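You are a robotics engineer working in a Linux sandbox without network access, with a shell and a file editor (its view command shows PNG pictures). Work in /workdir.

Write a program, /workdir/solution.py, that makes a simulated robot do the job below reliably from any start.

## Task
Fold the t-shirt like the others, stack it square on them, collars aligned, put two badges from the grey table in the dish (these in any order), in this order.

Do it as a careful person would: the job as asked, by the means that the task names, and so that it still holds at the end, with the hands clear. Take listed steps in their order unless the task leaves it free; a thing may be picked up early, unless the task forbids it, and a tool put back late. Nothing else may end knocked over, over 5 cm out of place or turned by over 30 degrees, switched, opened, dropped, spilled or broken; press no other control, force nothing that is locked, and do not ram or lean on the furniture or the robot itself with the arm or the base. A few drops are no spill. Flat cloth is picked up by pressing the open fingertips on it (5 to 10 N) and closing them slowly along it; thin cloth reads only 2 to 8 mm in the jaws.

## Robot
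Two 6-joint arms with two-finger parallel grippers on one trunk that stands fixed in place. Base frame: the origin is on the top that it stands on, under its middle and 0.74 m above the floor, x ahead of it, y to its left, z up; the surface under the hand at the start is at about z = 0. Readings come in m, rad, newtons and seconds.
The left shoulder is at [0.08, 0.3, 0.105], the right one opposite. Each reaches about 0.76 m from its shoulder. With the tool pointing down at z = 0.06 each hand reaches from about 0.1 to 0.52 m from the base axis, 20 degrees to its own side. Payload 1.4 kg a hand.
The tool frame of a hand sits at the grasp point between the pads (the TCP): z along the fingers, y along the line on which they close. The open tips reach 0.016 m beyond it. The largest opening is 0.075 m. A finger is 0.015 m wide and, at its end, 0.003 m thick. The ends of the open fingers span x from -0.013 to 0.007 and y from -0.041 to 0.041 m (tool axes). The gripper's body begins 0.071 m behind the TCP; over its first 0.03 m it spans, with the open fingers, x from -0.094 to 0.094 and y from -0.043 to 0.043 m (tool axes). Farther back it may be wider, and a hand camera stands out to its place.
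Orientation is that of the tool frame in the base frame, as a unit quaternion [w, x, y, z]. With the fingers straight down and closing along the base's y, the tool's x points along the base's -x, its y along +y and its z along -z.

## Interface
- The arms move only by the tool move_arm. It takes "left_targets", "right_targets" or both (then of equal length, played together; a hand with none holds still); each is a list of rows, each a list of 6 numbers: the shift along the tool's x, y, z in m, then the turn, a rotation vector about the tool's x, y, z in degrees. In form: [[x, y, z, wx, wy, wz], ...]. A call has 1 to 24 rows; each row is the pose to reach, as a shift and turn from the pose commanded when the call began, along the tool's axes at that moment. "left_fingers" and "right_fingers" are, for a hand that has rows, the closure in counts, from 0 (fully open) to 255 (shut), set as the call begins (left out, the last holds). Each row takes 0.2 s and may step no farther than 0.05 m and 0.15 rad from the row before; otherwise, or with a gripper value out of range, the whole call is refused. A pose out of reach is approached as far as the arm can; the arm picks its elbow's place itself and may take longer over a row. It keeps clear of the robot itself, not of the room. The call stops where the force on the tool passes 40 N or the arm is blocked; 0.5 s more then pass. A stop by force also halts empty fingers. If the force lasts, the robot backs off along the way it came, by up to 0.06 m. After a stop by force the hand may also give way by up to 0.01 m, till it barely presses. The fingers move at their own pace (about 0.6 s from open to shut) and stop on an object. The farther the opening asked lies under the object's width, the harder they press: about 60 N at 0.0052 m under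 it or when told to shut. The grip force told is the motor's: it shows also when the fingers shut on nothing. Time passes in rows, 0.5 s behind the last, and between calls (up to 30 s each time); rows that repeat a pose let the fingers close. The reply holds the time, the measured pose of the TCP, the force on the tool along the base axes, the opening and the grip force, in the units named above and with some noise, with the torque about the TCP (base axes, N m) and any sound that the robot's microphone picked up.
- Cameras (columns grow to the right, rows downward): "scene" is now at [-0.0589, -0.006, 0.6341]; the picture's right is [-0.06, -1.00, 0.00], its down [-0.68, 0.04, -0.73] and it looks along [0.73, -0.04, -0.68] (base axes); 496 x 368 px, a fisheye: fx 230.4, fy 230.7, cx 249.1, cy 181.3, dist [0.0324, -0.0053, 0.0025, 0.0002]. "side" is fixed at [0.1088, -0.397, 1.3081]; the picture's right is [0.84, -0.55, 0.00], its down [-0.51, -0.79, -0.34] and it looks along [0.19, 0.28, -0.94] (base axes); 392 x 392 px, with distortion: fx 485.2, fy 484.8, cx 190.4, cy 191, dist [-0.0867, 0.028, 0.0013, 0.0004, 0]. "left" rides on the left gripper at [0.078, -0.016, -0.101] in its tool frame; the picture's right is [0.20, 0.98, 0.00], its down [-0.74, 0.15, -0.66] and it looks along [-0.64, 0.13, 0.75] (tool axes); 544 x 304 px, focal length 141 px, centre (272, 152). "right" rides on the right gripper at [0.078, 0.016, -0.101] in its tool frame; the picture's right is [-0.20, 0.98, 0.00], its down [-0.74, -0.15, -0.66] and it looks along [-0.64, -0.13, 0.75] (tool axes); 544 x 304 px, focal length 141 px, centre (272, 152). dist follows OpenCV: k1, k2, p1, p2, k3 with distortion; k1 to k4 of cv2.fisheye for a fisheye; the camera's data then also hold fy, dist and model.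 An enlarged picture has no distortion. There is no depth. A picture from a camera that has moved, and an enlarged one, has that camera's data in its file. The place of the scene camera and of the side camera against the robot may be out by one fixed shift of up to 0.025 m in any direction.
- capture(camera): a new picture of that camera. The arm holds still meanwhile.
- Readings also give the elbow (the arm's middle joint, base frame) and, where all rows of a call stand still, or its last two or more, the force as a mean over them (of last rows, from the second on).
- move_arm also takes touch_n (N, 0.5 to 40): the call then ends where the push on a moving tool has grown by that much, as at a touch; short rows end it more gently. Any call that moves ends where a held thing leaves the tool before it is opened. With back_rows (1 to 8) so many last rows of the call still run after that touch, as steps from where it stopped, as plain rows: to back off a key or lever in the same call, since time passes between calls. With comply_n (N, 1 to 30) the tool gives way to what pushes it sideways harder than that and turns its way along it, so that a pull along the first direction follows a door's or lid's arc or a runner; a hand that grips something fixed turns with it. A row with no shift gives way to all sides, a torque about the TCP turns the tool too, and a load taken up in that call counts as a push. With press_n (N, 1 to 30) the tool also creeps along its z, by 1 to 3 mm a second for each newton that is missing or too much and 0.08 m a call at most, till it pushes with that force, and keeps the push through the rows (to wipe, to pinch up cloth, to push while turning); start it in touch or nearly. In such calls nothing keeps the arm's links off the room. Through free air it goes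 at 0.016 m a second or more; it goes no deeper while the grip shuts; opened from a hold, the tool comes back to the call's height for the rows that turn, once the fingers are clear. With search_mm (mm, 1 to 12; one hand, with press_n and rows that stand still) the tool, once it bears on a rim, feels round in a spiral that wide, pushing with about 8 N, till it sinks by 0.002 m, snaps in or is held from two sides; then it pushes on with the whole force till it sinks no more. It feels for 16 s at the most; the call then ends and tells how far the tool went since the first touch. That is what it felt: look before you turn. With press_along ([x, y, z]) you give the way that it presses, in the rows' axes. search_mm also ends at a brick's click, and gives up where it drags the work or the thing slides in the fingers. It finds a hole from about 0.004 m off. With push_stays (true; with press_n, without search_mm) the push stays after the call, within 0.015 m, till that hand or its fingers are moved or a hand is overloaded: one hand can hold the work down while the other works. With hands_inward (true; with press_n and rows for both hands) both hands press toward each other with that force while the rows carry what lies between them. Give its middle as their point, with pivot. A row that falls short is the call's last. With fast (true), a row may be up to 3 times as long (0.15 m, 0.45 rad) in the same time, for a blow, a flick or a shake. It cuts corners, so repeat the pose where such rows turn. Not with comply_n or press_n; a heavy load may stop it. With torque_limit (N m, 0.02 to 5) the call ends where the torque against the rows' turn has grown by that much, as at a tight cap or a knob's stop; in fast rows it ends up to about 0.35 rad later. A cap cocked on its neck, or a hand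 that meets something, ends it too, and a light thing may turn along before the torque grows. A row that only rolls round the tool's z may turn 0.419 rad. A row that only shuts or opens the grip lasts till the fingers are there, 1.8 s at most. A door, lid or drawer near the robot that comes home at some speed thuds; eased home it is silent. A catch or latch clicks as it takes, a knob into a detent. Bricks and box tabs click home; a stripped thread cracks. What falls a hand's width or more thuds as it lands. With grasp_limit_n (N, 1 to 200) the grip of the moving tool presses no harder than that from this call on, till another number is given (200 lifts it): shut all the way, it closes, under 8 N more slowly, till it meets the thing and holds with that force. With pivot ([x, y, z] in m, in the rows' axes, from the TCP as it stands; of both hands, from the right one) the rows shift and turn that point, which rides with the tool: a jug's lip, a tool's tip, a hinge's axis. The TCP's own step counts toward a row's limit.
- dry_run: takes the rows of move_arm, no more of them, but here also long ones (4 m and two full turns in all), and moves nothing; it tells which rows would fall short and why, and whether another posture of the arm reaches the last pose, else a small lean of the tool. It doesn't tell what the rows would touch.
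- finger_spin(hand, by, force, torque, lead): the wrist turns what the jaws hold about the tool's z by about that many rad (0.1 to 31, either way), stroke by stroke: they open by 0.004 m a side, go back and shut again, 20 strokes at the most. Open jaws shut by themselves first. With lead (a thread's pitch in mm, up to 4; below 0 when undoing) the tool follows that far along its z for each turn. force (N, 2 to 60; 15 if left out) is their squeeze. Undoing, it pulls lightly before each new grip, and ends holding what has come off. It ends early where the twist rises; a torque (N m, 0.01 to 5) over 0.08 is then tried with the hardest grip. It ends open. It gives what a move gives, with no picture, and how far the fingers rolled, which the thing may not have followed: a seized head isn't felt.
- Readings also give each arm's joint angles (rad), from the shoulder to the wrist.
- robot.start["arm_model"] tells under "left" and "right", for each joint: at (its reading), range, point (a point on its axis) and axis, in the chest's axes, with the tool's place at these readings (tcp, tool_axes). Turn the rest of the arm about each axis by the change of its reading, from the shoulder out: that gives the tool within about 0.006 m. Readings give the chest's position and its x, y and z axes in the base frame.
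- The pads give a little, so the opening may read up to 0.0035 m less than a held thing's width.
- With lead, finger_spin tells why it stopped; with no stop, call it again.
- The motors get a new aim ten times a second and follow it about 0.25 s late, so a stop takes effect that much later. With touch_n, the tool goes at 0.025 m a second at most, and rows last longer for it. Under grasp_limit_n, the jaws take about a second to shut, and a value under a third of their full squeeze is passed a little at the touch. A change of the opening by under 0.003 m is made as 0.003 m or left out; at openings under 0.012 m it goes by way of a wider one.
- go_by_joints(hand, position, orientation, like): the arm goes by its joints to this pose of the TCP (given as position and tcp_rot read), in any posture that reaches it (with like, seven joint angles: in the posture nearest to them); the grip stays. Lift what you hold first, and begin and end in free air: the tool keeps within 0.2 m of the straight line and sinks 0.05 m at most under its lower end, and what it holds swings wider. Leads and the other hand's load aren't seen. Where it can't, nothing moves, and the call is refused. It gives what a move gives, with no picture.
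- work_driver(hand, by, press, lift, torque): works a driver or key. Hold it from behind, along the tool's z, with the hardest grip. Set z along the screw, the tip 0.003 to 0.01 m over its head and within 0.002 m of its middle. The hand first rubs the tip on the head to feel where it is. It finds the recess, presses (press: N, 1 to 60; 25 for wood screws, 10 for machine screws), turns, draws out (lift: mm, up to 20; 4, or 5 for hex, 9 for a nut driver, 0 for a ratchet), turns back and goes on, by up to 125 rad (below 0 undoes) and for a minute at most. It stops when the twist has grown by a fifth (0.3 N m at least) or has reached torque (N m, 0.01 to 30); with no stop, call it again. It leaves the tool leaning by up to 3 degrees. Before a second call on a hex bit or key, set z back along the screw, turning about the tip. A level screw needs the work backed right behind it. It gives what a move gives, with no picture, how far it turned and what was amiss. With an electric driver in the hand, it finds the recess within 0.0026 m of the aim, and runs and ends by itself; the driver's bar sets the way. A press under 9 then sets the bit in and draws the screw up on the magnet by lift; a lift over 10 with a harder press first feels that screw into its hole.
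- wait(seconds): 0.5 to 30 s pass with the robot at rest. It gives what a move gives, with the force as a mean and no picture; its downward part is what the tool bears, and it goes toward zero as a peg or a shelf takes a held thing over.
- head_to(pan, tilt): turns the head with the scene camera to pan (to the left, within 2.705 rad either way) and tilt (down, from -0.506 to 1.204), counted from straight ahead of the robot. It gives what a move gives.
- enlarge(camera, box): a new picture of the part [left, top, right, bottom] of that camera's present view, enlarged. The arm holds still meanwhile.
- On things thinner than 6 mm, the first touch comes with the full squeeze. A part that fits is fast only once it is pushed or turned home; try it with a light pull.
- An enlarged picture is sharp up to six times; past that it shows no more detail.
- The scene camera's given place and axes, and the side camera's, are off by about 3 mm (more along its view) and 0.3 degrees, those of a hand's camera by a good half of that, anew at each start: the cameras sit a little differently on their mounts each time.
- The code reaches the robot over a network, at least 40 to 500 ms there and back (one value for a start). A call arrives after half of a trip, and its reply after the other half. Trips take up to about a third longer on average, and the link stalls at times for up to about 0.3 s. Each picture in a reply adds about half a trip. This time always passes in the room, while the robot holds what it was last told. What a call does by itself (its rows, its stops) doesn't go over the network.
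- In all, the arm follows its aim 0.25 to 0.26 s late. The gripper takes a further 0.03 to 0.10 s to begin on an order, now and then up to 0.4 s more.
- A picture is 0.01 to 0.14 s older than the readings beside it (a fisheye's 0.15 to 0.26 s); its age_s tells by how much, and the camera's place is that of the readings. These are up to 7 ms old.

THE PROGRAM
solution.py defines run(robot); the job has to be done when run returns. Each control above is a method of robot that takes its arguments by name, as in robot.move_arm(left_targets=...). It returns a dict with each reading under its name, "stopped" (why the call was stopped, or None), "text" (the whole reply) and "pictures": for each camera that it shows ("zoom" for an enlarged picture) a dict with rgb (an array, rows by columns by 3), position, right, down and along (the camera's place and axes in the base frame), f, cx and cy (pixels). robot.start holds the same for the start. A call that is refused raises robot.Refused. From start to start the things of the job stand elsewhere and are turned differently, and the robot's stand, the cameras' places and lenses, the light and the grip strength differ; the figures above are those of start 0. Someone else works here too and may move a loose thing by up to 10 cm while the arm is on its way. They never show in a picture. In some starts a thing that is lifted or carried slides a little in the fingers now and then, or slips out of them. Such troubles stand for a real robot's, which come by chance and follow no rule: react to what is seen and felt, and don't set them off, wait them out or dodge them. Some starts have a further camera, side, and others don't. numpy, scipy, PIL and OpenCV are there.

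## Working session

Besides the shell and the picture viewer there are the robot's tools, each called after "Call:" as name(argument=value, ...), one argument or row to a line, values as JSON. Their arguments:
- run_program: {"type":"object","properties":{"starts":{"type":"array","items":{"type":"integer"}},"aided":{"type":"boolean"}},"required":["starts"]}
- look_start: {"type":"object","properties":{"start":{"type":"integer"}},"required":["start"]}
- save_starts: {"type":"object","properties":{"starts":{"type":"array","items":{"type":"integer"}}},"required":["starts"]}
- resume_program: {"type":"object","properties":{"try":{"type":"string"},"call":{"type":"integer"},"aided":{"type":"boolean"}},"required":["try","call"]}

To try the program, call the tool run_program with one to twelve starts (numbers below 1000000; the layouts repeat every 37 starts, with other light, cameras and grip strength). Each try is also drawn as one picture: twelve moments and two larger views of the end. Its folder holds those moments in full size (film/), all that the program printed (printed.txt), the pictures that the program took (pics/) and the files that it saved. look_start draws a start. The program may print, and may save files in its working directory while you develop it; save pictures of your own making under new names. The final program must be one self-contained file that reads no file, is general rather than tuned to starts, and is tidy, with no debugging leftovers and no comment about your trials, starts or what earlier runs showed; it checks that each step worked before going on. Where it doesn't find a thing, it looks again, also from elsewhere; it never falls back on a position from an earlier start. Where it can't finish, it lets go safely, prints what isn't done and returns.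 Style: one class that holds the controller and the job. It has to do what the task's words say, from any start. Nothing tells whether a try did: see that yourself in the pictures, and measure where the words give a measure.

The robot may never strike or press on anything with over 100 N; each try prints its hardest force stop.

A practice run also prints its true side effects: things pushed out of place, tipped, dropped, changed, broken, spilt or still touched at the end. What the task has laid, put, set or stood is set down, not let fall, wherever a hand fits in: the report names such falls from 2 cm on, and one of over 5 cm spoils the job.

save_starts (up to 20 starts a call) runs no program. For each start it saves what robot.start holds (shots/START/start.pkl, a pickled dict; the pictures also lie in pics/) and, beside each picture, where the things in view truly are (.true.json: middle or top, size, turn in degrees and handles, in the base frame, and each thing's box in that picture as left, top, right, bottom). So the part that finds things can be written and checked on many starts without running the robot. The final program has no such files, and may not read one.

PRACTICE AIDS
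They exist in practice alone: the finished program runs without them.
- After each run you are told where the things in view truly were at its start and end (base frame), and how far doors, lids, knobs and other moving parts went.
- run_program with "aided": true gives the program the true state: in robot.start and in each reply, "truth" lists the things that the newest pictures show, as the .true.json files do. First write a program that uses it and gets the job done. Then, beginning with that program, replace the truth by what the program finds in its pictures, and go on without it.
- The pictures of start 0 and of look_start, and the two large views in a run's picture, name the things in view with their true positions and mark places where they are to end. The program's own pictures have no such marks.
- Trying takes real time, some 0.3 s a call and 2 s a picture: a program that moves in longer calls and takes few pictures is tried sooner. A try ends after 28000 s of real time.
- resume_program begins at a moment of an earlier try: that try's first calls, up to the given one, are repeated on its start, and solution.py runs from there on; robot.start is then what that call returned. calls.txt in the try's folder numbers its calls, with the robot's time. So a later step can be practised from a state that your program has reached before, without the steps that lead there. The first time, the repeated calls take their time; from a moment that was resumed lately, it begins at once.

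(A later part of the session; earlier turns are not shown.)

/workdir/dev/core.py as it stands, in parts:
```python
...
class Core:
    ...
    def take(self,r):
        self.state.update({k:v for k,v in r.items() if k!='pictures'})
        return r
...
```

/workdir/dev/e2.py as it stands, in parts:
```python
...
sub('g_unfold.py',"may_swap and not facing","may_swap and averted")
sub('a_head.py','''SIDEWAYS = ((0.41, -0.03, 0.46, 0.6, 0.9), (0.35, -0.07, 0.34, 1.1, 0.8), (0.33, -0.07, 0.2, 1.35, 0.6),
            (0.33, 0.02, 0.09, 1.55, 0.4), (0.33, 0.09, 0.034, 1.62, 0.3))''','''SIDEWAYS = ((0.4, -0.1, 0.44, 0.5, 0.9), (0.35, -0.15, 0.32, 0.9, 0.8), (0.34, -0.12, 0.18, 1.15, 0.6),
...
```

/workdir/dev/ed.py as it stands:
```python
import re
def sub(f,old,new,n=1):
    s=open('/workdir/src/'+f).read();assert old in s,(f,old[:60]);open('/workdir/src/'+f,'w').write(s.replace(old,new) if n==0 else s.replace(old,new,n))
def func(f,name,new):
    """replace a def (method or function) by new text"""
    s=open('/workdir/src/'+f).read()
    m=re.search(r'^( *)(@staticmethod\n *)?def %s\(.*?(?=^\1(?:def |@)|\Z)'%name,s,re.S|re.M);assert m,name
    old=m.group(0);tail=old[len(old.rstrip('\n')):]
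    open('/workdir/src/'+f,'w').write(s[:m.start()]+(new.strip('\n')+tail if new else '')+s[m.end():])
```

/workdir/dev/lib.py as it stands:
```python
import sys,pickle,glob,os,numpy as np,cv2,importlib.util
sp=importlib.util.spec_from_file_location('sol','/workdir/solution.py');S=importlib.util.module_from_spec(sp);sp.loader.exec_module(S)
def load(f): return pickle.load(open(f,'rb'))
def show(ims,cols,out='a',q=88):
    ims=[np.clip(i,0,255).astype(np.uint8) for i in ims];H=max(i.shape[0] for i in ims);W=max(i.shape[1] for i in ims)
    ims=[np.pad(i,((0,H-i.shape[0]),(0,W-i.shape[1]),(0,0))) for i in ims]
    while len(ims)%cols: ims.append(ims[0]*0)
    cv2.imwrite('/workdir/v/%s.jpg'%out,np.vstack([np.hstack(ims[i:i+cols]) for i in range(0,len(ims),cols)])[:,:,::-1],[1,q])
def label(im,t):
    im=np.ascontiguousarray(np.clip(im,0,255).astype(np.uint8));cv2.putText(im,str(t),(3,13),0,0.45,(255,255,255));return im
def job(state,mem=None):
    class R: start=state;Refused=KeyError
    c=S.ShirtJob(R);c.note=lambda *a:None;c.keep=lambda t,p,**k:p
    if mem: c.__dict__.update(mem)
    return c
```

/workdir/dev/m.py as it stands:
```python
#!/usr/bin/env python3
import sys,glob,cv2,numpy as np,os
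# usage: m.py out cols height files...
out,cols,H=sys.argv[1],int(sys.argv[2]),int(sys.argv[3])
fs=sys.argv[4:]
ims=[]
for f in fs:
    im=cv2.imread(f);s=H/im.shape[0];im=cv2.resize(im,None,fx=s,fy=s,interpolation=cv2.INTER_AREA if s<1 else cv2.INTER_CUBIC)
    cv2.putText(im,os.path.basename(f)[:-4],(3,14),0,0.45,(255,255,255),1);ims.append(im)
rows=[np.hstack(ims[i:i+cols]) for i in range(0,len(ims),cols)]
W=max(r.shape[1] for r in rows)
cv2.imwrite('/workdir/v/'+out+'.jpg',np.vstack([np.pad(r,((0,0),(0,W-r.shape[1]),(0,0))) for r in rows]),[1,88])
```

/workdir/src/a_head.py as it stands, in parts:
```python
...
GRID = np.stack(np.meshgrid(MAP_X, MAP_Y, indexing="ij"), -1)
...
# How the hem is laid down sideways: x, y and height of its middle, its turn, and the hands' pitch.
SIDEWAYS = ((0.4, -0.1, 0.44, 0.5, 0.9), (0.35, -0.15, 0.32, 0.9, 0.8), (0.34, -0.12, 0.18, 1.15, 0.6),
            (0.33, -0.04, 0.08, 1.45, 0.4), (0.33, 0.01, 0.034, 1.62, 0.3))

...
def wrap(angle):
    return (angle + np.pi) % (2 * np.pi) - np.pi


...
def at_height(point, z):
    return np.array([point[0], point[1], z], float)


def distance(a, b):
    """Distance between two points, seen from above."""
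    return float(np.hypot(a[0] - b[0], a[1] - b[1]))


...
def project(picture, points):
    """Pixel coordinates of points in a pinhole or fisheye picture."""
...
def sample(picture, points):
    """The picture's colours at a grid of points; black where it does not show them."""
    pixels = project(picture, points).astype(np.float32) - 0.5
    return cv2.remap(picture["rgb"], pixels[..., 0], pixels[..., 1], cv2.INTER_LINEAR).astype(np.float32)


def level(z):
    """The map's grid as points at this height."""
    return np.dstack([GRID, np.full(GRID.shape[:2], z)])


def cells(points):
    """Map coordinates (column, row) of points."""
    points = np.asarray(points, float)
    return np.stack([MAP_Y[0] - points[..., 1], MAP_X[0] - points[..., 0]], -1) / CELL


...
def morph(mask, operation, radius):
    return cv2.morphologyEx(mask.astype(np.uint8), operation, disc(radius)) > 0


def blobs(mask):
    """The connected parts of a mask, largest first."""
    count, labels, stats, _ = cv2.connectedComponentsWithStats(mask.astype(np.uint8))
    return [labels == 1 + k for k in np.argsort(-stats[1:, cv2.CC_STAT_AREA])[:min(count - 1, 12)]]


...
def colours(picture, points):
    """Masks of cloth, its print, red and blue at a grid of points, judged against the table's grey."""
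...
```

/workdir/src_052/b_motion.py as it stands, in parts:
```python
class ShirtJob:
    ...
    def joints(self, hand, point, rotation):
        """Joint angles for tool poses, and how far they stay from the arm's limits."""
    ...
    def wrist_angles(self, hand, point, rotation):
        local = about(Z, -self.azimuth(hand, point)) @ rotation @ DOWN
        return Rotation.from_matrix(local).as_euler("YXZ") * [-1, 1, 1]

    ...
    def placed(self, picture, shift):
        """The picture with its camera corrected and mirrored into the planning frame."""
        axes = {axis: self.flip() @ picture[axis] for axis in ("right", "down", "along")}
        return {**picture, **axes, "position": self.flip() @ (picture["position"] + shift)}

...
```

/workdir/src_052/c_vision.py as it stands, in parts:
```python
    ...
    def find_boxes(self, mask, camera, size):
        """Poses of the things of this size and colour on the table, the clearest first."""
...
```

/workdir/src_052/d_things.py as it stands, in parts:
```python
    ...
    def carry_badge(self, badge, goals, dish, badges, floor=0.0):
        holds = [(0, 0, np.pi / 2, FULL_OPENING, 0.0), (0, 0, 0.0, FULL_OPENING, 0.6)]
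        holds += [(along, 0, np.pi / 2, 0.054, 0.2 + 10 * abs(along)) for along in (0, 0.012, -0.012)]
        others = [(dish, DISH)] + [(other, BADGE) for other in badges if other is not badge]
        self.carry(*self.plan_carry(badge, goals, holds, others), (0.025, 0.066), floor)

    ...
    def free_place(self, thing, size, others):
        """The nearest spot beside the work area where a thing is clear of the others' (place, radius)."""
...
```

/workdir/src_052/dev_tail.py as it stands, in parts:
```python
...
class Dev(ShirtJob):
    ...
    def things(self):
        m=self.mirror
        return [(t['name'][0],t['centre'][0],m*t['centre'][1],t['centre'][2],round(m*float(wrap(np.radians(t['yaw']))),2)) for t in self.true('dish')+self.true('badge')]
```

```bash
cd /workdir/dev; cat > e3.py <<'E'
from ed import *
sub('a_head.py','''SIDEWAYS = ((0.4, -0.1, 0.44, 0.5, 0.9), (0.35, -0.15, 0.32, 0.9, 0.8), (0.34, -0.12, 0.18, 1.15, 0.6),
            (0.33, -0.04, 0.08, 1.45, 0.4), (0.33, 0.01, 0.034, 1.62, 0.3))''','''SIDEWAYS = ((0.4, -0.1, 0.44, 0.5, 0.9), (0.35, -0.16, 0.32, 0.9, 0.8), (0.34, -0.15, 0.18, 1.15, 0.7),
            (0.33, -0.075, 0.08, 1.45, 0.7), (0.33, -0.025, 0.036, 1.62, 0.7))''')
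E
python3 e3.py; cd ..; sed -n '192,199p;213,219p;231,236p' runs/052_start27/calls.txt | cut -c1-330; for s in 1 4 8 9 10 11 12 13 14 25 29; do echo == $s; grep -E "took|put r|touched|done|stop r" runs/052_start$s/log.txt | cut -c1-175 | cut -d']' -f2- ; done
```

```text
192 303.5 s enlarge
193 303.9 s dry_run
194 307.0 s move_arm
195 307.9 s move_arm
196 310.3 s move_arm
197 311.6 s move_arm
198 312.7 s move_arm
199 314.0 s move_arm
213 335.9 s move_arm
214 336.1 s enlarge
215 337.1 s move_arm
216 339.2 s move_arm
217 340.4 s move_arm
218 341.6 s move_arm
219 342.8 s move_arm
231 359.8 s enlarge
232 360.8 s move_arm
233 363.1 s move_arm
234 364.8 s move_arm
235 365.9 s move_arm
236 367.2 s move_arm
== 1
 took r p[0.349, -0.265, 0.02] f[-4.3, 0.1, 0.6] gap0.0332
 stop r p[0.373, -0.273, 0.059] f[-0.5, -0.2, -0.5] gap0.0000
 put r p[0.373, -0.273, 0.059] f[-0.5, -0.2, -0.5] gap0.0000
 took r p[0.338, -0.303, 0.021] f[-3.8, 0.2, 2.3] gap0.0328
 put r p[0.387, -0.284, 0.022] f[2.0, 0.7, 1.0] gap0.0328
 took r p[0.201, -0.081, 0.03] f[-0.7, 0.3, 1.5] gap0.0021
 put r p[0.224, -0.313, 0.031] f[0.9, 0.1, -0.1] gap0.0021
 took r p[0.231, -0.206, 0.021] f[-1.3, 0.1, 0.7] gap0.0332
 put r p[0.488, -0.296, 0.021] f[-5.9, 1.2, -1.3] gap0.0332
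 stop r p[0.407, 0.133, 0.118] f[0.1, -0.6, -0.4] gap0.0000
 took r p[0.226, -0.314, 0.03] f[-2.7, -0.4, -0.4] gap0.0023
 stop r p[0.201, -0.081, 0.04] f[-1.3, -1.1, 3.9] gap0.0023
 touched r p[0.201, -0.081, 0.04] f[-1.3, -1.1, 3.9] gap0.0023
 stop r p[0.201, -0.081, 0.039] f[-0.8, -0.2, 4.7] gap0.0023
 touched r p[0.201, -0.081, 0.039] f[-0.8, -0.2, 4.7] gap0.0023
 put r p[0.201, -0.081, 0.039] f[-0.8, -0.2, 4.7] gap0.0023
 took r p[0.482, -0.297, 0.023] f[1.9, -0.6, 1.3] gap0.0330
 put r p[0.259, -0.079, 0.033] f[2.7, 1.9, 7.5] gap0.0330
 took r p[0.387, -0.283, 0.02] f[-3.6, -0.6, 1.4] gap0.0330
 put r p[0.235, -0.038, 0.031] f[0.9, -0.1, 8.8] gap0.0330
 done [('d', 0.237, -0.058, 0.025, -1.01), ('b', 0.239, -0.042, 0.022, -2.71), ('b', 0.249, -0.088, 0.02, 0.37)] [(0.289, 0.643, -0.49), (0.281, 0.64, -0.45),
== 4
 took r p[0.332, -0.051, 0.031] f[1.4, 0.8, 4.6] gap0.0025
 put r p[0.26, -0.318, 0.034] f[0.5, -1.4, 2.1] gap0.0021
 took r p[0.514, -0.119, 0.023] f[3.7, 1.7, 2.1] gap0.0332
 stop r p[0.406, -0.332, 0.03] f[-0.1, 0.6, 1.8] gap0.0332
 touched r p[0.406, -0.332, 0.03] f[-0.1, 0.6, 1.8] gap0.0332
 put r p[0.406, -0.332, 0.03] f[-0.1, 0.6, 1.8] gap0.0332
 took r p[0.48, -0.273, 0.019] f[-0.1, 0.4, 1.8] gap0.0332
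 put r p[0.501, -0.332, 0.022] f[-0.7, -0.3, 1.8] gap0.0330
 took r p[0.261, -0.326, 0.029] f[-1.1, 0.2, -0.7] gap0.0023
 put r p[0.328, -0.053, 0.034] f[-0.7, 0.8, 5.6] gap0.0023
 took r p[0.411, -0.336, 0.022] f[1.0, 0.0, 0.8] gap0.0330
 put r p[0.328, -0.103, 0.03] f[1.9, 1.0, 1.2] gap0.0330
 took r p[0.498, -0.331, 0.023] f[5.6, 0.1, 3.6] gap0.0334
 stop r p[0.279, -0.089, 0.042] f[-1.1, -2.1, -1.1] gap0.0332
 touched r p[0.279, -0.089, 0.042] f[-1.1, -2.1, -1.1] gap0.0332
 put r p[0.282, -0.086, 0.031] f[2.9, 3.3, 4.2] gap0.0332
 done [('b', 0.312, -0.093, 0.012, 1.01), ('b', 0.281, -0.047, 0.02, -1.99)] [(0.385, 0.503, 0.4), (0.382, 0.502, 0.4), (0.386, 0.503, 0.37)] [[0.31, 0.45, 0.
== 8
 took r p[0.224, -0.274, 0.031] f[-1.9, -0.5, 0.7] gap0.0022
 put r p[0.213, -0.368, 0.034] f[0.5, -0.6, 1.0] gap0.0022
 took r p[0.452, 0.045, 0.025] f[-0.3, 4.2, 8.2] gap0.0331
 put r p[0.413, -0.331, 0.027] f[0.5, 0.1, 1.1] gap0.0331
 took r p[0.217, -0.357, 0.031] f[-2.4, 1.4, -0.2] gap0.0022
 put r p[0.225, -0.274, 0.033] f[0.8, -0.4, 1.0] gap0.0022
 took r p[0.413, -0.332, 0.021] f[-3.5, -0.1, 0.0] gap0.0331
 put r p[0.283, -0.251, 0.028] f[0.5, -0.1, 0.3] gap0.0331
 took r p[0.507, -0.306, 0.024] f[-5.1, -0.9, -1.7] gap0.0335
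 put r p[0.244, -0.221, 0.032] f[-0.3, -0.1, 1.6] gap0.0334
 done [('d', 0.264, -0.237, 0.015, -0.68), ('b', 0.285, -0.256, 0.012, 0.99), ('b', 0.246, -0.231, 0.012, 0.96)] [(0.371, 0.597, 0.26), (0.368, 0.592, 0.31), 
== 9
 took r p[0.431, -0.451, 0.021] f[2.0, -1.1, 1.0] gap0.0333
 put r p[0.064, -0.488, 0.029] f[0.5, 0.0, 1.9] gap0.0333
 took r p[0.158, -0.676, 0.019] f[1.2, -0.5, 0.1] gap0.0329
 put r p[0.016, -0.479, 0.026] f[-0.5, 0.0, 1.7] gap0.0329
 done [('d', 0.039, -0.483, 0.015, 2.93), ('b', 0.056, -0.494, 0.012, -1.82), ('b', 0.005, -0.49, 0.012, -1.87)] [(0.42, 0.257, -0.58), (0.418, 0.257, -0.58),
== 10
 took r p[0.417, -0.049, 0.029] f[-4.8, -3.5, 0.0] gap0.0023
 put r p[0.263, -0.312, 0.031] f[0.5, -0.1, 1.8] gap0.0023
 took r p[0.23, -0.097, 0.02] f[-1.1, -1.6, 1.8] gap0.0331
 put r p[0.374, -0.331, 0.022] f[1.1, 0.6, 0.7] gap0.0331
 took r p[0.4, -0.242, 0.021] f[-0.7, -1.1, 0.4] gap0.0331
 put r p[0.482, -0.326, 0.022] f[0.3, -0.7, 0.0] gap0.0331
 took r p[0.264, -0.315, 0.03] f[-0.1, -1.0, 2.0] gap0.0023
 put r p[0.414, -0.051, 0.034] f[0.7, 0.1, 0.4] gap0.0020
 took r p[0.486, -0.327, 0.018] f[8.0, -0.2, 1.5] gap0.0331
 put r p[0.432, -0.109, 0.028] f[-1.5, -0.8, 1.5] gap0.0331
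 took r p[0.392, -0.331, 0.021] f[0.6, 0.2, 3.8] gap0.0331
 put r p[0.384, -0.109, 0.029] f[0.0, -0.2, 1.4] gap0.0331
 done [('b', 0.379, -0.125, 0.012, 1.45), ('b', 0.428, -0.12, 0.012, 1.48)] [(0.337, 0.584, 0.28), (0.334, 0.583, 0.28), (0.341, 0.587, 0.26)] [[0.26, 0.54, 0
== 11
 took r p[0.27, -0.394, 0.03] f[-0.3, -0.1, 0.0] gap0.0022
 put r p[0.3, -0.393, 0.033] f[-0.2, 0.8, 1.1] gap0.0022
 took r p[0.395, -0.287, 0.024] f[-1.9, -0.6, 1.2] gap0.0329
 put r p[0.393, -0.351, 0.027] f[-0.1, 0.1, 1.6] gap0.0329
 took r p[0.132, -0.133, 0.022] f[-1.2, -3.3, -0.5] gap0.0329
 put r p[0.489, -0.35, 0.025] f[0.8, -0.2, 1.1] gap0.0329
 took r p[0.3, -0.392, 0.028] f[1.9, -0.2, -1.2] gap0.0022
 put r p[0.27, -0.394, 0.03] f[0.4, 0.2, -0.2] gap0.0022
 took r p[0.5, -0.352, 0.02] f[1.5, -0.3, 1.0] gap0.0622
 put r p[0.24, -0.34, 0.028] f[-1.6, -1.2, 0.3] gap0.0622
 took r p[0.394, -0.348, 0.022] f[3.2, 0.2, 2.0] gap0.0329
 put r p[0.217, -0.372, 0.032] f[1.7, -1.5, 8.8] gap0.0329
 done [('d', 0.23, -0.353, 0.015, -2.2), ('b', 0.219, -0.368, 0.012, 2.55), ('b', 0.243, -0.325, 0.012, -1.41)] [(0.34, 0.407, 0.19), (0.336, 0.407, 0.21), (0
== 12
 touched r p[0.482, -0.25, 0.024] f[8.2, 1.0, 1.8] gap0.0749
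 took r p[0.483, -0.25, 0.024] f[-0.2, 0.2, 0.5] gap0.0000
 done [('d', 0.079, -0.559, 0.015, 0.93), ('b', 0.523, -0.233, 0.008, -0.17), ('b', 0.442, -0.646, 0.008, 0.3)] [(0.302, 0.235, 0.33), (0.3, 0.233, 0.33), (0.
== 13
 took r p[0.331, -0.022, 0.031] f[-3.5, -3.9, 1.4] gap0.0024
 put r p[0.273, -0.366, 0.033] f[-0.5, 1.1, 0.7] gap0.0024
 took r p[0.463, 0.058, 0.026] f[4.3, 3.7, 4.4] gap0.0329
 put r p[0.46, -0.277, 0.027] f[0.4, -0.9, 2.3] gap0.0329
 took r p[0.492, -0.148, 0.018] f[-4.3, -1.3, 0.7] gap0.0329
 put r p[0.37, -0.242, 0.021] f[-0.5, 0.3, 2.3] gap0.0329
 took r p[0.276, -0.368, 0.032] f[-0.2, -0.2, 4.1] gap0.0021
 stop r p[0.331, -0.024, 0.04] f[-4.5, -3.2, -1.0] gap0.0021
 touched r p[0.331, -0.024, 0.04] f[-4.5, -3.2, -1.0] gap0.0021
 put r p[0.331, -0.024, 0.04] f[-4.5, -3.2, -1.0] gap0.0021
 took r p[0.46, -0.279, 0.019] f[1.2, 0.5, 2.8] gap0.0336
 put r p[0.352, 0.029, 0.027] f[-2.2, -2.6, 0.2] gap0.0329
 took r p[0.371, -0.242, 0.023] f[1.6, -0.3, 4.5] gap0.0329
 put r p[0.304, 0.03, 0.028] f[0.8, 0.5, 4.6] gap0.0329
 done [('d', 0.329, 0.031, 0.015, -3.14), ('b', 0.35, 0.028, 0.012, 1.52), ('b', 0.304, 0.029, 0.012, 1.57)] [(0.385, 0.596, 0.05), (0.383, 0.596, 0.05), (0.3
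== 14
 took r p[0.447, -0.016, 0.031] f[-2.2, -0.8, 3.4] gap0.0023
 put r p[0.31, -0.365, 0.035] f[1.0, 0.2, 3.8] gap0.0022
 took r p[0.112, -0.121, 0.02] f[0.2, 0.2, -0.4] gap0.0336
 put r p[0.362, -0.332, 0.025] f[0.2, -0.7, 1.8] gap0.0334
 took r p[0.491, -0.153, 0.021] f[-4.0, -1.8, 0.4] gap0.0331
 put r p[0.489, -0.332, 0.023] f[2.3, -0.3, 0.7] gap0.0331
 took r p[0.301, -0.378, 0.03] f[0.7, -0.4, 3.0] gap0.0025
 stop r p[0.444, -0.016, 0.044] f[0.0, -1.4, 4.8] gap0.0022
 touched r p[0.444, -0.016, 0.044] f[0.0, -1.4, 4.8] gap0.0022
 stop r p[0.444, -0.016, 0.043] f[-3.0, -2.8, 5.4] gap0.0023
 touched r p[0.444, -0.016, 0.043] f[-3.0, -2.8, 5.4] gap0.0023
 put r p[0.444, -0.016, 0.043] f[-3.0, -2.8, 5.4] gap0.0023
 took r p[0.482, -0.333, 0.016] f[0.4, 0.6, 4.2] gap0.0619
 put r p[0.412, -0.048, 0.023] f[4.7, 1.3, 6.4] gap0.0618
 done [('d', 0.344, 0.053, 0.036, -1.22), ('b', 0.358, -0.337, 0.008, 0.07), ('b', 0.416, -0.042, 0.015, 2.41)] [(0.259, 0.525, 0.1), (0.254, 0.518, 0.16), (0
== 25
 took r p[0.478, -0.213, 0.031] f[-1.5, -0.3, 0.7] gap0.0020
 put r p[0.206, -0.385, 0.034] f[0.0, 0.7, 7.5] gap0.0020
 took r p[0.113, -0.074, 0.021] f[-0.7, 0.3, 5.4] gap0.0330
 put r p[0.369, -0.349, 0.023] f[-0.4, 1.0, 1.3] gap0.0330
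 took r p[0.338, -0.256, 0.021] f[-3.1, -0.2, 0.8] gap0.0330
 put r p[0.453, -0.355, 0.023] f[0.9, 0.3, 1.6] gap0.0330
 took r p[0.205, -0.38, 0.03] f[-1.8, -1.2, 0.3] gap0.0022
 put r p[0.476, -0.213, 0.032] f[-0.1, 0.9, 0.9] gap0.0022
 took r p[0.361, -0.35, 0.022] f[-0.6, 0.1, 2.4] gap0.0330
 put r p[0.522, -0.196, 0.032] f[3.0, -0.8, 0.1] gap0.0330
 took r p[0.453, -0.358, 0.022] f[2.5, 0.4, 1.2] gap0.0332
 put r p[0.519, -0.243, 0.031] f[5.7, -0.6, 7.0] gap0.0328
 done [('b', 0.53, -0.198, 0.012, -3.11), ('b', 0.495, -0.243, 0.02, 3.11)] [(0.276, 0.359, 2.97), (0.279, 0.352, 2.91), (0.274, 0.363, 2.93)] [[0.35, -0.01, 
== 29
 took r p[0.455, -0.296, 0.023] f[0.9, 0.1, 0.9] gap0.0000
 took r p[0.377, -0.297, 0.022] f[-2.4, 0.1, 0.0] gap0.0330
 put r p[0.376, -0.38, 0.023] f[0.5, -1.0, 2.1] gap0.0330
 took r p[0.376, -0.187, 0.019] f[-2.1, -1.6, 0.1] gap0.0332
 put r p[0.287, -0.381, 0.021] f[0.0, -0.2, 1.7] gap0.0332
 took r p[0.285, -0.382, 0.022] f[1.2, 0.2, 4.1] gap0.0331
 put r p[0.21, -0.479, 0.031] f[-1.1, -0.1, 1.5] gap0.0331
 took r p[0.381, -0.382, 0.02] f[-3.3, 1.2, 1.2] gap0.0330
 put r p[0.181, -0.44, 0.028] f[-0.4, 0.5, 1.1] gap0.0330
 done [('d', 0.196, -0.462, 0.015, 2.2), ('b', 0.179, -0.444, 0.012, -2.51), ('b', 0.21, -0.482, 0.012, -2.51)] [(0.282, 0.267, -0.56), (0.274, 0.265, -0.52),
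```

```bash
cd /workdir; cut -c1-250 runs/052_start12/log.txt | head -24; ls runs/052_start12 | head -30 | tr '\n' ' '; cd dev; python3 m.py a 3 600 ../runs/052_start12/k0[7-9]_things.jpg ../runs/052_start12/k1[0-2]_things.jpg
```

```text
[   11|   16| 12] survey [-0.005, 0.006, -0.016] 0.596 0.486 -0.708 [0.312, 0.255, 0.274] 1.0
[   15|   21| 14] pile seen [0.312, 0.255, 0.297] 1.0 [(0.307, 0.254, 0.24), (0.304, 0.249, 0.3), (0.309, 0.256, 0.28)]
[   15|   22| 15] pile seen [0.312, 0.255, 0.297] 1.0 [(0.307, 0.254, 0.24), (0.304, 0.249, 0.3), (0.309, 0.256, 0.28)]
[   15|   23| 16] pile seen [0.313, 0.254, 0.303] 1.0 [(0.307, 0.254, 0.24), (0.304, 0.249, 0.3), (0.309, 0.256, 0.28)]
[   15|   35| 17] push 35 0 0.025 [-0.02, 0.001, -0.086] 3.017 [[0.0, 0.0], [0.06, 0.0]] 0.122
[   35|   49| 24] pile seen [0.295, 0.251, 0.284] 1.0 [(0.29, 0.249, 0.24), (0.287, 0.244, 0.28), (0.291, 0.252, 0.26)]
[   35|   50| 25] push 23 0 0.025 [0.001, 0.02, -0.108] 2.791 [[0.06, 0.0], [0.06, 0.0]] 0.221
[   48|   65| 32] pile seen [0.295, 0.275, 0.101] 1.0 [(0.288, 0.269, 0.09), (0.285, 0.267, 0.1), (0.291, 0.277, 0.09)]
[   48|   67| 33] things [0.078, -0.558, 0.977] [[0.44, -0.645, 3.489], [0.521, -0.24, 1.135]] 0.0 [('d', 0.079, -0.559, 0.015, 0.93), ('b', 0.528, -0.241, 0.008, 0.24), ('b', 0.442, -0.646, 0.008, 0.3)]
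[   57|   77| 39] short 3 6 7 r p[0.482, -0.25, 0.024] f[8.2, 1.0, 1.8] gap0.0749 []
[   57|   77| 39] touched r p[0.482, -0.25, 0.024] f[8.2, 1.0, 1.8] gap0.0749
[   58|   78| 40] took r p[0.483, -0.25, 0.024] f[-0.2, 0.2, 0.5] gap0.0000
[   63|   85| 44] things [0.08, -0.558, 0.942] [[0.44, -0.645, 0.377]] 0.0 [('d', 0.079, -0.559, 0.015, 0.93), ('b', 0.523, -0.233, 0.008, -0.17), ('b', 0.442, -0.646, 0.008, 0.3)]
[   66|   89| 46] things [0.08, -0.558, 0.942] [[0.44, -0.644, 0.403]] 0.0 [('d', 0.079, -0.559, 0.015, 0.93), ('b', 0.523, -0.233, 0.008, -0.17), ('b', 0.442, -0.646, 0.008, 0.3)]
[   69|   92| 48] things [0.079, -0.557, 0.921] [[0.44, -0.644, 3.53]] 0.0 [('b', 0.523, -0.233, 0.008, -0.17), ('b', 0.442, -0.646, 0.008, 0.3)]
[   74|   99| 50] things [0.079, -0.557, 0.921] [[0.439, -0.644, 0.419]] 0.0 [('d', 0.079, -0.559, 0.015, 0.93), ('b', 0.523, -0.233, 0.008, -0.17), ('b', 0.442, -0.646, 0.008, 0.3)]
[   74|   99| 50] FAIL clear_table the dish and the two badges were not all found
[   91|  139| 61] things [0.078, -0.558, 0.977] [[0.439, -0.644, 0.42]] 0.0 [('d', 0.079, -0.559, 0.015, 0.93), ('b', 0.523, -0.233, 0.008, -0.17), ('b', 0.442, -0.646, 0.008, 0.3)]
[   93|  143| 63] things [0.08, -0.558, 0.907] [[0.44, -0.644, 0.459]] 0.0 [('d', 0.079, -0.559, 0.015, 0.93), ('b', 0.523, -0.233, 0.008, -0.17), ('b', 0.442, -0.646, 0.008, 0.3)]
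[   96|  148| 65] things [0.079, -0.558, 0.925] [[0.44, -0.644, 0.381]] 0.0 [('b', 0.523, -0.233, 0.008, -0.17), ('b', 0.442, -0.646, 0.008, 0.3)]
[  101|  155| 67] things [0.079, -0.558, 0.905] [[0.44, -0.644, 0.381]] 0.0 [('d', 0.079, -0.559, 0.015, 0.93), ('b', 0.523, -0.233, 0.008, -0.17), ('b', 0.442, -0.646, 0.008, 0.3)]
[  101|  155| 67] FAIL clear_table the dish and the two badges were not all found
[  109|  167| 74] things [0.079, -0.558, 0.917] [[0.439, -0.644, 3.54]] 0.0 [('d', 0.079, -0.559, 0.015, 0.93), ('b', 0.523, -0.233, 0.008, -0.17), ('b', 0.442, -0.646, 0.008, 0.3)]
[  112|  170| 76] things [0.079, -0.558, 0.91] [[0.44, -0.645, 0.445]] 0.0 [('d', 0.079, -0.559, 0.015, 0.93), ('b', 0.523, -0.233, 0.008, -0.17), ('b', 0.442, -0.646, 0.008, 0.3)]
calls.txt film film.png k01_survey.jpg k01_survey.pkl k02_survey.jpg k02_survey.pkl k03_survey.jpg k03_survey.pkl k04_pile.jpg k04_pile.pkl k05_pile.jpg k05_pile.pkl k06_pile.jpg k06_pile.pkl k07_pile.jpg k07_pile.pkl k08_pile.jpg k08_pile.pkl k09_things.jpg k09_things.pkl k10_things.jpg k10_things.pkl k11_things.jpg k11_things.pkl k12_things.jpg k12_things.pkl k13_things.jpg k13_things.pkl k14_things.jpg 
```

View /workdir/v/a.jpg

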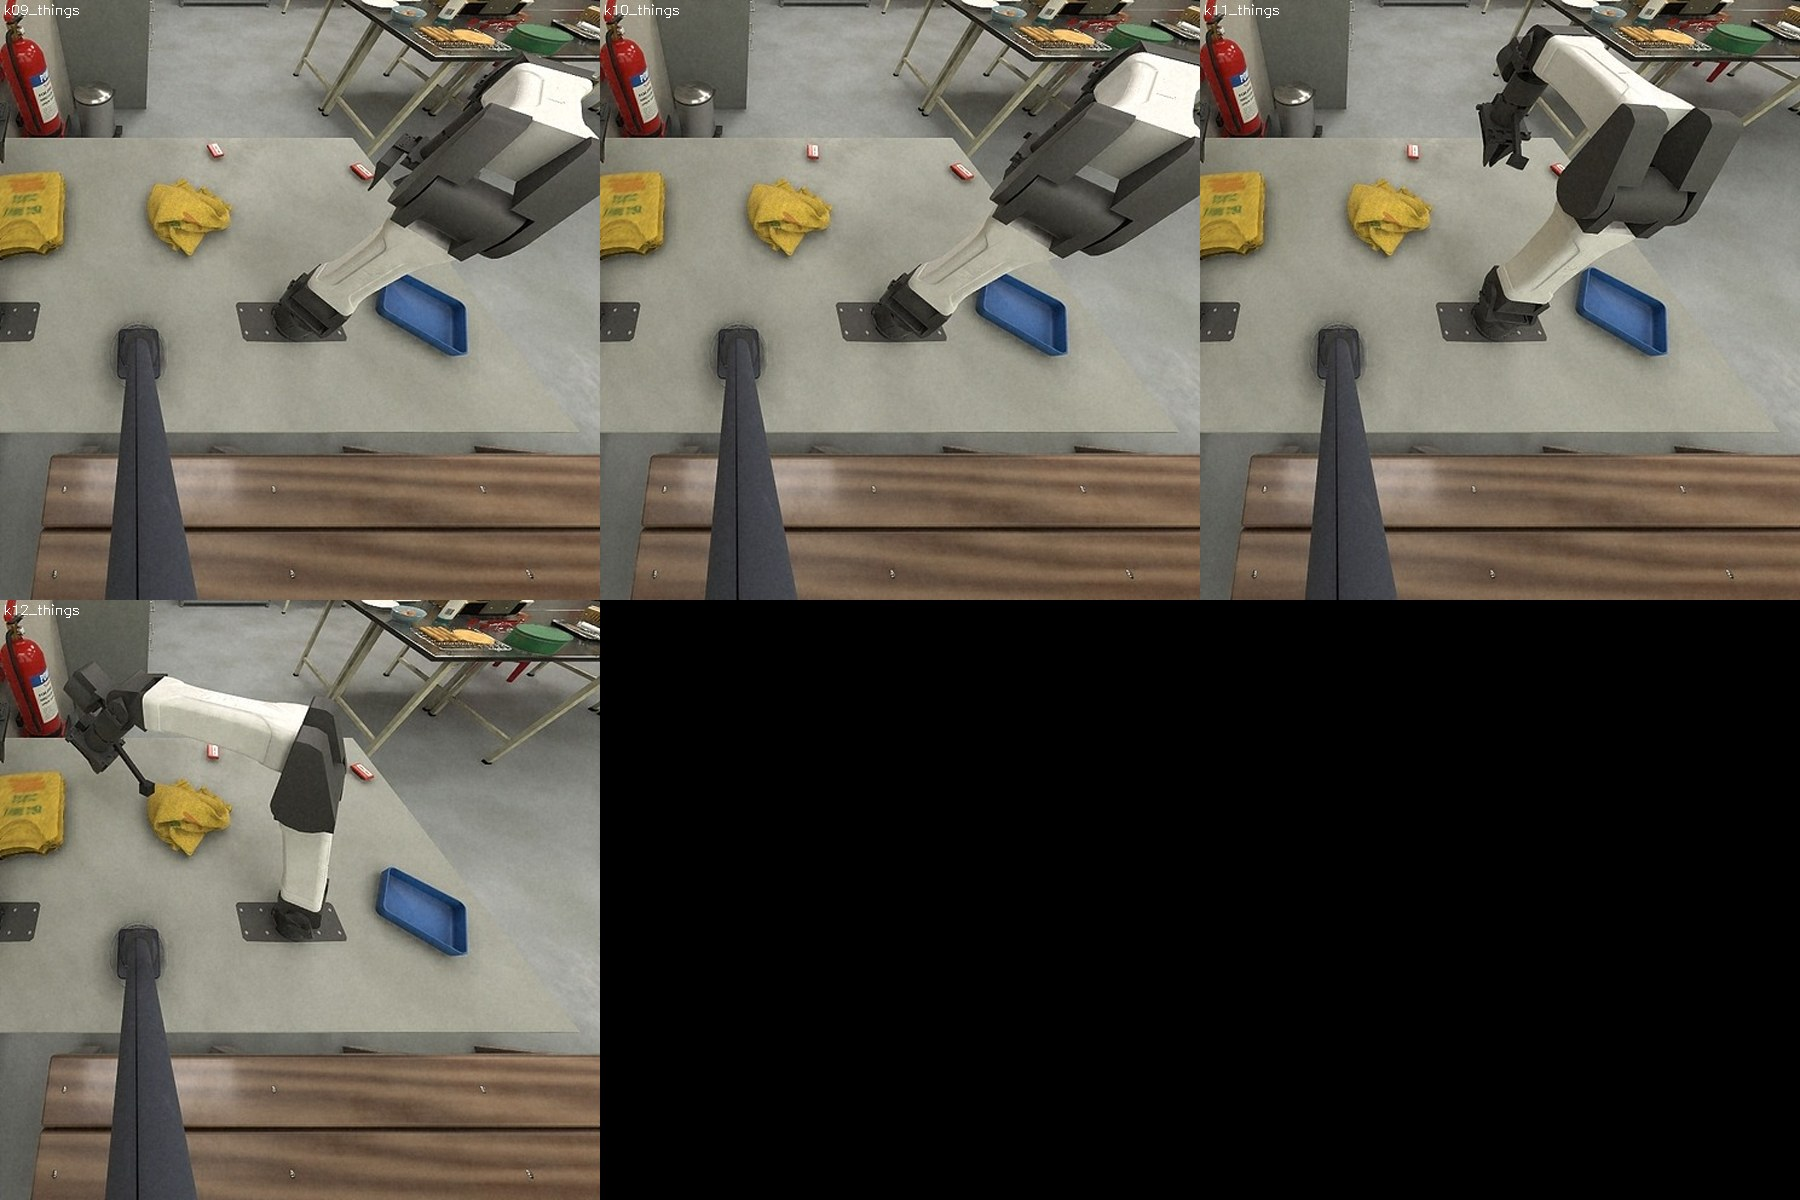

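```bash
cd /workdir; ls runs/052_start12/pics | sed -n '20,50p' | tr '\n' ' '; cd dev; cat > t_b.py <<'E'
from lib import *
import json
pic,st,mem,_=load('/workdir/runs/052_start12/k09_things.pkl');c=job(st,mem)
print(pic['rgb'].shape,pic['f'])
c.feasible=lambda p:True
for b in ([0.521,-0.24,1.135],[0.528,-0.241,0.24]):
    b=np.array(b);spot=c.free_place(b,S.BADGE,[])
    c.carry=lambda take,put,*a:print(take[0],c.wrist_angles('right',*take),c.joints('right',*take),a)
    c.carry_badge(b,[np.r_[spot,y] for y in (0,np.pi)],np.array([0.08,-0.56,0.9]),[])
ims=[]
for k in (9,10):
    pic,st,mem,_=load('/workdir/runs/052_start12/k%02d_things.pkl'%k)
    m=S.colours(pic,S.level(0));im=S.sample(pic,S.level(0));r,cc=np.round(S.cells([0.535,-0.243])).astype(int)[::-1]
    a=im[r-40:r+40,cc-40:cc+40];ims+=[cv2.resize(a,None,fx=4,fy=4,interpolation=0),cv2.resize(a*m['red'][r-40:r+40,cc-40:cc+40,None],None,fx=4,fy=4,interpolation=0)]
show(ims,4,'a')
E
python3 t_b.py
```

```text
012_scene.png 014_zoom.json 014_zoom.png 015_zoom.json 015_zoom.png 016_zoom.json 016_zoom.png 027_zoom.json 027_zoom.png 038_zoom.json 038_zoom.png 039_zoom.json 039_zoom.png 040_zoom.json 040_zoom.png 041_zoom.json 041_zoom.png 052_zoom.json 052_zoom.png 055_zoom.json 055_zoom.png 057_zoom.json 057_zoom.png 060_zoom.json 060_zoom.png 073_zoom.json 073_zoom.png 075_zoom.json 075_zoom.png 078_zoom.json 078_zoom.png (496, 496, 3) 226.8
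[ 0.521 -0.24   0.024] [0.06719983 0.10547961 1.00202695] (array([ 0.16992794,  0.86036825,  0.98589723,  1.22390615,  1.67347047,
       -0.96140073]), np.float64(0.31209385398222333)) (0.075, (0.025, 0.066), 0.0)
[ 0.528 -0.241  0.024] [0.24842719 0.02829258 0.11106046] (array([ 0.12575465,  0.77159779,  1.14468905,  0.97686911,  1.59900337,
       -0.11072315]), np.float64(0.5591308946235936)) (0.075, (0.025, 0.066), 0.0)
```

View /workdir/v/a.jpg

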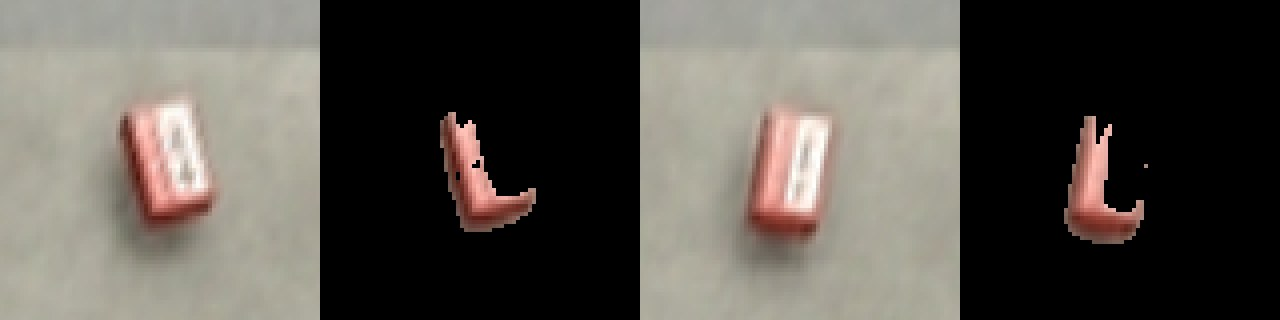

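```bash
cd /workdir/dev; cat ../runs/052_start12/pics/041_zoom.json | tr -d ' \n' | cut -c1-400; echo; cat > t_b.py <<'E'
from lib import *
import json
ims=[]
for run,k,names in (('052_start12',9,['040','041']),):
  pic,st,mem,_=load('/workdir/runs/%s/k%02d_things.pkl'%(run,k));c=job(st,mem)
  for n in names:
    j=json.load(open('/workdir/runs/%s/pics/%s_zoom.json'%(run,n)));p={k:(np.array(v) if isinstance(v,list) else v) for k,v in j.items()}
    p['rgb']=cv2.imread('/workdir/runs/%s/pics/%s_zoom.png'%(run,n))[:,:,::-1].copy()
    p=c.placed(p,c.camera_shift);m=S.colours(p,S.level(0))
    f=c.find_boxes(m['red'],p['position'],S.BADGE);print(f,p['f'])
    ims.append(p['rgb'])
    for b in f:
        c.feasible=lambda p:True;spot=c.free_place(b,S.BADGE,[])
        c.carry=lambda take,put,*a:print(take[0],c.wrist_angles('right',*take),c.joints('right',*take),a)
        c.carry_badge(b,[np.r_[spot,y] for y in (0,np.pi)],np.array([0.08,-0.56,0.9]),[])
ims.append(cv2.imread(sorted(glob.glob('/workdir/runs/052_start12/film/*'))[5])[:,:,::-1])
show(ims,3,'a')
E
python3 t_b.py; sed -n 33,42p ../runs/052_start12/calls.txt
```

```text
{"position":[-0.0653,-0.0001,0.6242],"right":[-0.0008,-1.0,0.0],"down":[-0.7508,0.0006,-0.6605],"along":[0.6605,-0.0005,-0.7508],"f":1743.5,"cx":-273.9,"cy":330.3,"age_s":0.203}

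[array([ 0.4418143 , -0.64617008,  0.59575743])] 1273.4
[ 0.4418143  -0.64617008  0.024     ] [ 0.36531086 -0.08666159 -0.22254724] (array([-0.72692422,  0.84700343,  1.02688736,  0.9031814 ,  1.48072656,
        0.23150347]), np.float64(0.4865873641345219)) (0.075, (0.025, 0.066), 0.0)
[array([ 0.52770138, -0.24176721,  1.08928629])] 1743.5
[ 0.52770138 -0.24176721  0.024     ] [0.07138575 0.10269863 0.96174489] (array([ 0.1627267 ,  0.90035697,  0.91372732,  1.25218413,  1.6706469 ,
       -0.9227941 ]), np.float64(0.2838158654737726)) (0.075, (0.025, 0.066), 0.0)
33 48.7 s enlarge
34 49.2 s enlarge
35 49.7 s enlarge
36 50.2 s dry_run
37 53.1 s move_arm
38 54.1 s move_arm
39 56.8 s move_arm
40 58.1 s move_arm
41 59.2 s move_arm
42 60.6 s move_arm
```

```bash
cd /workdir/dev; cat > t_b2.py <<'E'
from lib import *
import json,re
# collect the close-ups of badges with the truth
data=[]
for d in sorted(glob.glob('/workdir/runs/052_start*')+glob.glob('/workdir/runs/047_start*')):
    zs=[]
    for f in sorted(glob.glob(d+'/pics/*_zoom.json')):
        j=json.load(open(f));zs.append((f,{k:(np.array(v) if isinstance(v,list) else v) for k,v in j.items()}))
    for f in sorted(glob.glob(d+'/k*things.pkl'))[:3]:
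        pic,st,mem,_=load(f);c=job(st,mem)
        T=[np.r_[t['centre'][0],mem['mirror']*t['centre'][1],mem['mirror']*np.radians(t['yaw'])] for t in st.get('truth',[]) if t['name']=='badge' and t['centre'][2]<0.01]
        for i,(zf,z) in enumerate(zs):
            if z['f']==pic['f'] and z['cx']==pic['cx']:
                im=cv2.imread(zf[:-4]+'png')[:,:,::-1]
                if np.array_equal(im,pic['rgb']):
                    for zf2,z2 in zs[i+1:i+3]:
                        if z2['f']<700: break
                        p=c.placed({**z2,'rgb':cv2.imread(zf2[:-4]+'png')[:,:,::-1].copy()},c.camera_shift)
                        t=min(T,key=lambda t:np.linalg.norm(S.project(p,S.at_height(t,0))-np.array(p['rgb'].shape[1::-1])/2),default=None)
                        if t is not None and np.linalg.norm(S.project(p,S.at_height(t,0))-np.array(p['rgb'].shape[1::-1])/2)<60: data.append((d[-11:],p,t,{k:mem[k] for k in('table_far','table_right','mirror')}))
pickle.dump(data,open('badges.pkl','wb'));print(len(data))
E
python3 t_b2.py; cat > t_b3.py <<'E'
from lib import *
data=load('badges.pkl');res=[]
for n,p,t,mem in data:
    c=job({},mem);m=S.colours(p,S.level(0))
    mask=m['badge'] if 'badge' in m else m['red']
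    f=[b for b in c.find_boxes(mask,p['position'],S.BADGE) if S.distance(b,t)<0.03]
    e=(S.distance(f[0],t),abs(S.wrap(2*(f[0][2]-t[2]))/2)) if f else (1,1)
    im=S.sample(p,S.level(0));r,cc=np.round(S.cells(t+[0.008,0,0])).astype(int)[::-1]
    a=im[r-30:r+30,cc-30:cc+30];res.append((e,label(np.vstack([cv2.resize(a,None,fx=3,fy=3,interpolation=0),cv2.resize(a*mask[r-30:r+30,cc-30:cc+30,None],None,fx=3,fy=3,interpolation=0)]),'%s %.2f'%(n[-3:],e[1]))))
E_=np.array([r[0] for r in res]);print(np.percentile(E_,[50,75,90,95,100],axis=0).round(3).T)
res.sort(key=lambda r:-r[0][1]);show([r[1] for r in res[:10]],10,'a')
E
python3 t_b3.py
```

```text
116
[[0.002 0.003 0.004 0.005 1.   ]
 [0.084 0.198 0.269 0.852 1.   ]]
```

View /workdir/v/a.jpg

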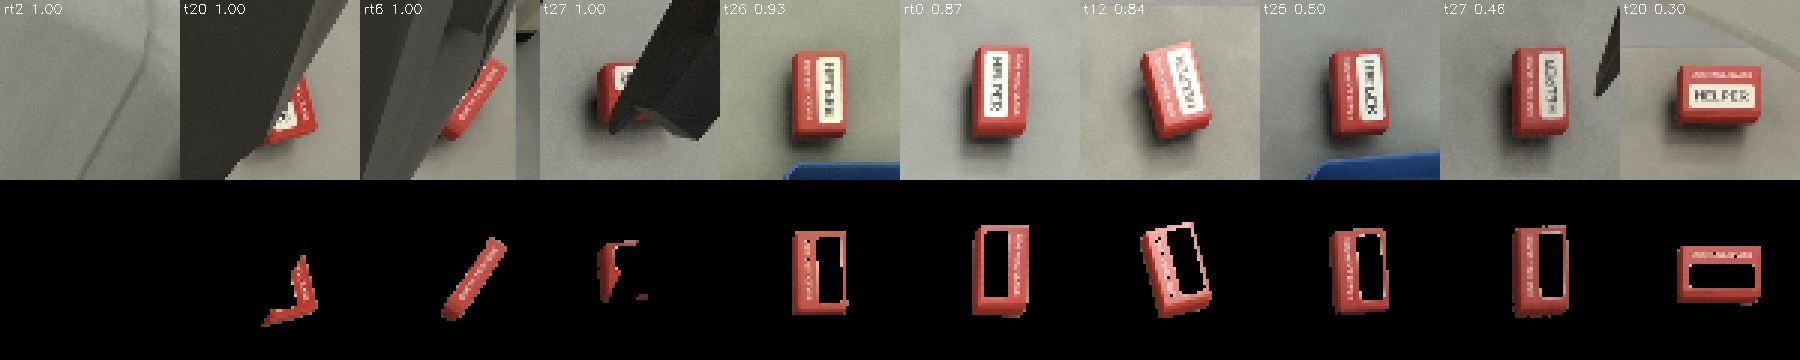

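```bash
cd /workdir/dev; python3 - <<'E'
from lib import *
pic,st,mem,_=load('/workdir/runs/052_start12/k09_things.pkl')
for t in st['truth']:
    if t['name'] in('badge','dish','badge dish'): print(t)
data=load('badges.pkl')
def fit(points,camera,size):
    angles=np.arange(90)*np.pi/90;ways=np.c_[np.cos(angles),np.sin(angles)]
    low,high=(points@ways.T).min(0),(points@ways.T).max(0)
    middle=(low+high)@ways/len(ways)
    rise=(middle-camera[:2])*size[2]/camera[2]
    turn=angles[:,None]-angles
    err=high-low-np.abs(ways@rise)-size[0]*np.abs(np.cos(turn))-size[1]*np.abs(np.sin(turn))
    k=np.argmin(err.std(1))
    return np.r_[middle-rise/2,angles[k]],err[k].std(),err[k].mean()
for size in ((0.054,0.034,0.016),(0.05,0.034,0.016),(0.046,0.034,0.016),(0.046,0.03,0.014)):
  R=[]
  for n,p,t,mem in data:
    m=S.colours(p,S.level(0))['red']&(np.linalg.norm(S.GRID-t[:2],axis=-1)<0.05)
    b=S.blobs(S.morph(m,cv2.MORPH_CLOSE,0.005))
    if not b: continue
    f,s,mu=fit(S.GRID[b[0]],p['position'],size)
    R.append((S.distance(f,t),abs(S.wrap(2*(f[2]-t[2]))/2),s,mu))
  R=np.array(R);print(size);print(np.percentile(R,[0,5,50,75,90,95,100],axis=0).round(4).T)
print(R[np.argsort(-R[:,1])[:8]].round(4))
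E
```

```text
{'name': 'badge', 'centre': [0.528, -0.241, 0.008], 'size': [0.054, 0.034, 0.016], 'yaw': 14.0, 'tilt': 0, 'foot_top_z': [0.0, 0.016]}
{'name': 'badge dish', 'top': [0.079, -0.559, 0.004], 'size': [0.124, 0.104], 'yaw': 53.0}
{'name': 'badge', 'centre': [0.442, -0.646, 0.008], 'size': [0.054, 0.034, 0.016], 'yaw': 17.0, 'tilt': 0, 'foot_top_z': [0.0, 0.016]}
{'name': 'dish', 'centre': [0.079, -0.559, 0.015], 'size': [0.13, 0.11, 0.03], 'yaw': 53.0, 'tilt': 0, 'foot_top_z': [0.0, 0.03]}
(0.054, 0.034, 0.016)
[[ 2.0000e-04  7.0000e-04  2.1000e-03  3.2000e-03  4.0000e-03  4.2000e-03
   1.6700e-02]
 [ 0.0000e+00  0.0000e+00  3.4900e-02  5.2400e-02  6.9800e-02  8.7300e-02
   1.4661e+00]
 [ 1.4000e-03  1.6000e-03  2.8000e-03  3.1000e-03  3.5000e-03  3.7000e-03
   5.1000e-03]
 [-3.4200e-02 -9.8000e-03 -8.3000e-03 -6.8000e-03 -4.6000e-03 -4.4000e-03
  -4.0000e-03]]
(0.05, 0.034, 0.016)
[[ 2.0000e-04  7.0000e-04  2.1000e-03  3.2000e-03  4.0000e-03  4.2000e-03
   1.6700e-02]
 [ 0.0000e+00  0.0000e+00  3.4900e-02  5.2400e-02  6.9800e-02  8.7300e-02
   1.4661e+00]
 [ 1.0000e-03  1.3000e-03  2.7000e-03  3.4000e-03  4.2000e-03  4.7000e-03
   6.0000e-03]
 [-3.1700e-02 -7.3000e-03 -5.7000e-03 -4.3000e-03 -2.1000e-03 -1.8000e-03
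  -1.4000e-03]]
(0.046, 0.034, 0.016)
[[ 2.0000e-04  7.0000e-04  2.1000e-03  3.2000e-03  4.0000e-03  4.2000e-03
   1.6700e-02]
 [ 0.0000e+00  0.0000e+00  1.7500e-02  5.2400e-02  5.2400e-02  6.9800e-02
   1.4661e+00]
 [ 1.0000e-03  1.4000e-03  3.5000e-03  4.2000e-03  5.2000e-03  5.6000e-03
   7.0000e-03]
 [-2.9100e-02 -4.7000e-03 -3.2000e-03 -1.7000e-03  5.0000e-04  7.0000e-04
   1.1000e-03]]
(0.046, 0.03, 0.014)
[[ 5.0000e-04  9.0000e-04  2.8000e-03  3.9000e-03  5.0000e-03  5.1000e-03
   1.6100e-02]
 [ 0.0000e+00  0.0000e+00  1.7500e-02  3.4900e-02  5.2400e-02  6.9800e-02
   1.3963e+00]
 [ 7.0000e-04  9.0000e-04  2.3000e-03  2.9000e-03  3.6000e-03  3.9000e-03
   6.3000e-03]
 [-2.5000e-02 -8.0000e-04  5.0000e-04  1.7000e-03  3.4000e-03  3.7000e-03
   4.1000e-03]]
[[ 1.6100e-02  1.3963e+00  3.3000e-03 -2.5000e-02]
 [ 1.2800e-02  5.4110e-01  4.9000e-03 -1.6900e-02]
 [ 9.0000e-03  1.2220e-01  6.3000e-03 -1.4600e-02]
 [ 4.2000e-03  8.7300e-02  1.9000e-03 -8.0000e-04]
 [ 2.4000e-03  6.9800e-02  2.6000e-03  1.2000e-03]
 [ 6.3000e-03  6.9800e-02  1.8000e-03 -4.0000e-04]
 [ 2.2000e-03  6.9800e-02  2.9000e-03 -8.0000e-04]
 [ 5.4000e-03  6.9800e-02  1.6000e-03 -3.0000e-04]]
```

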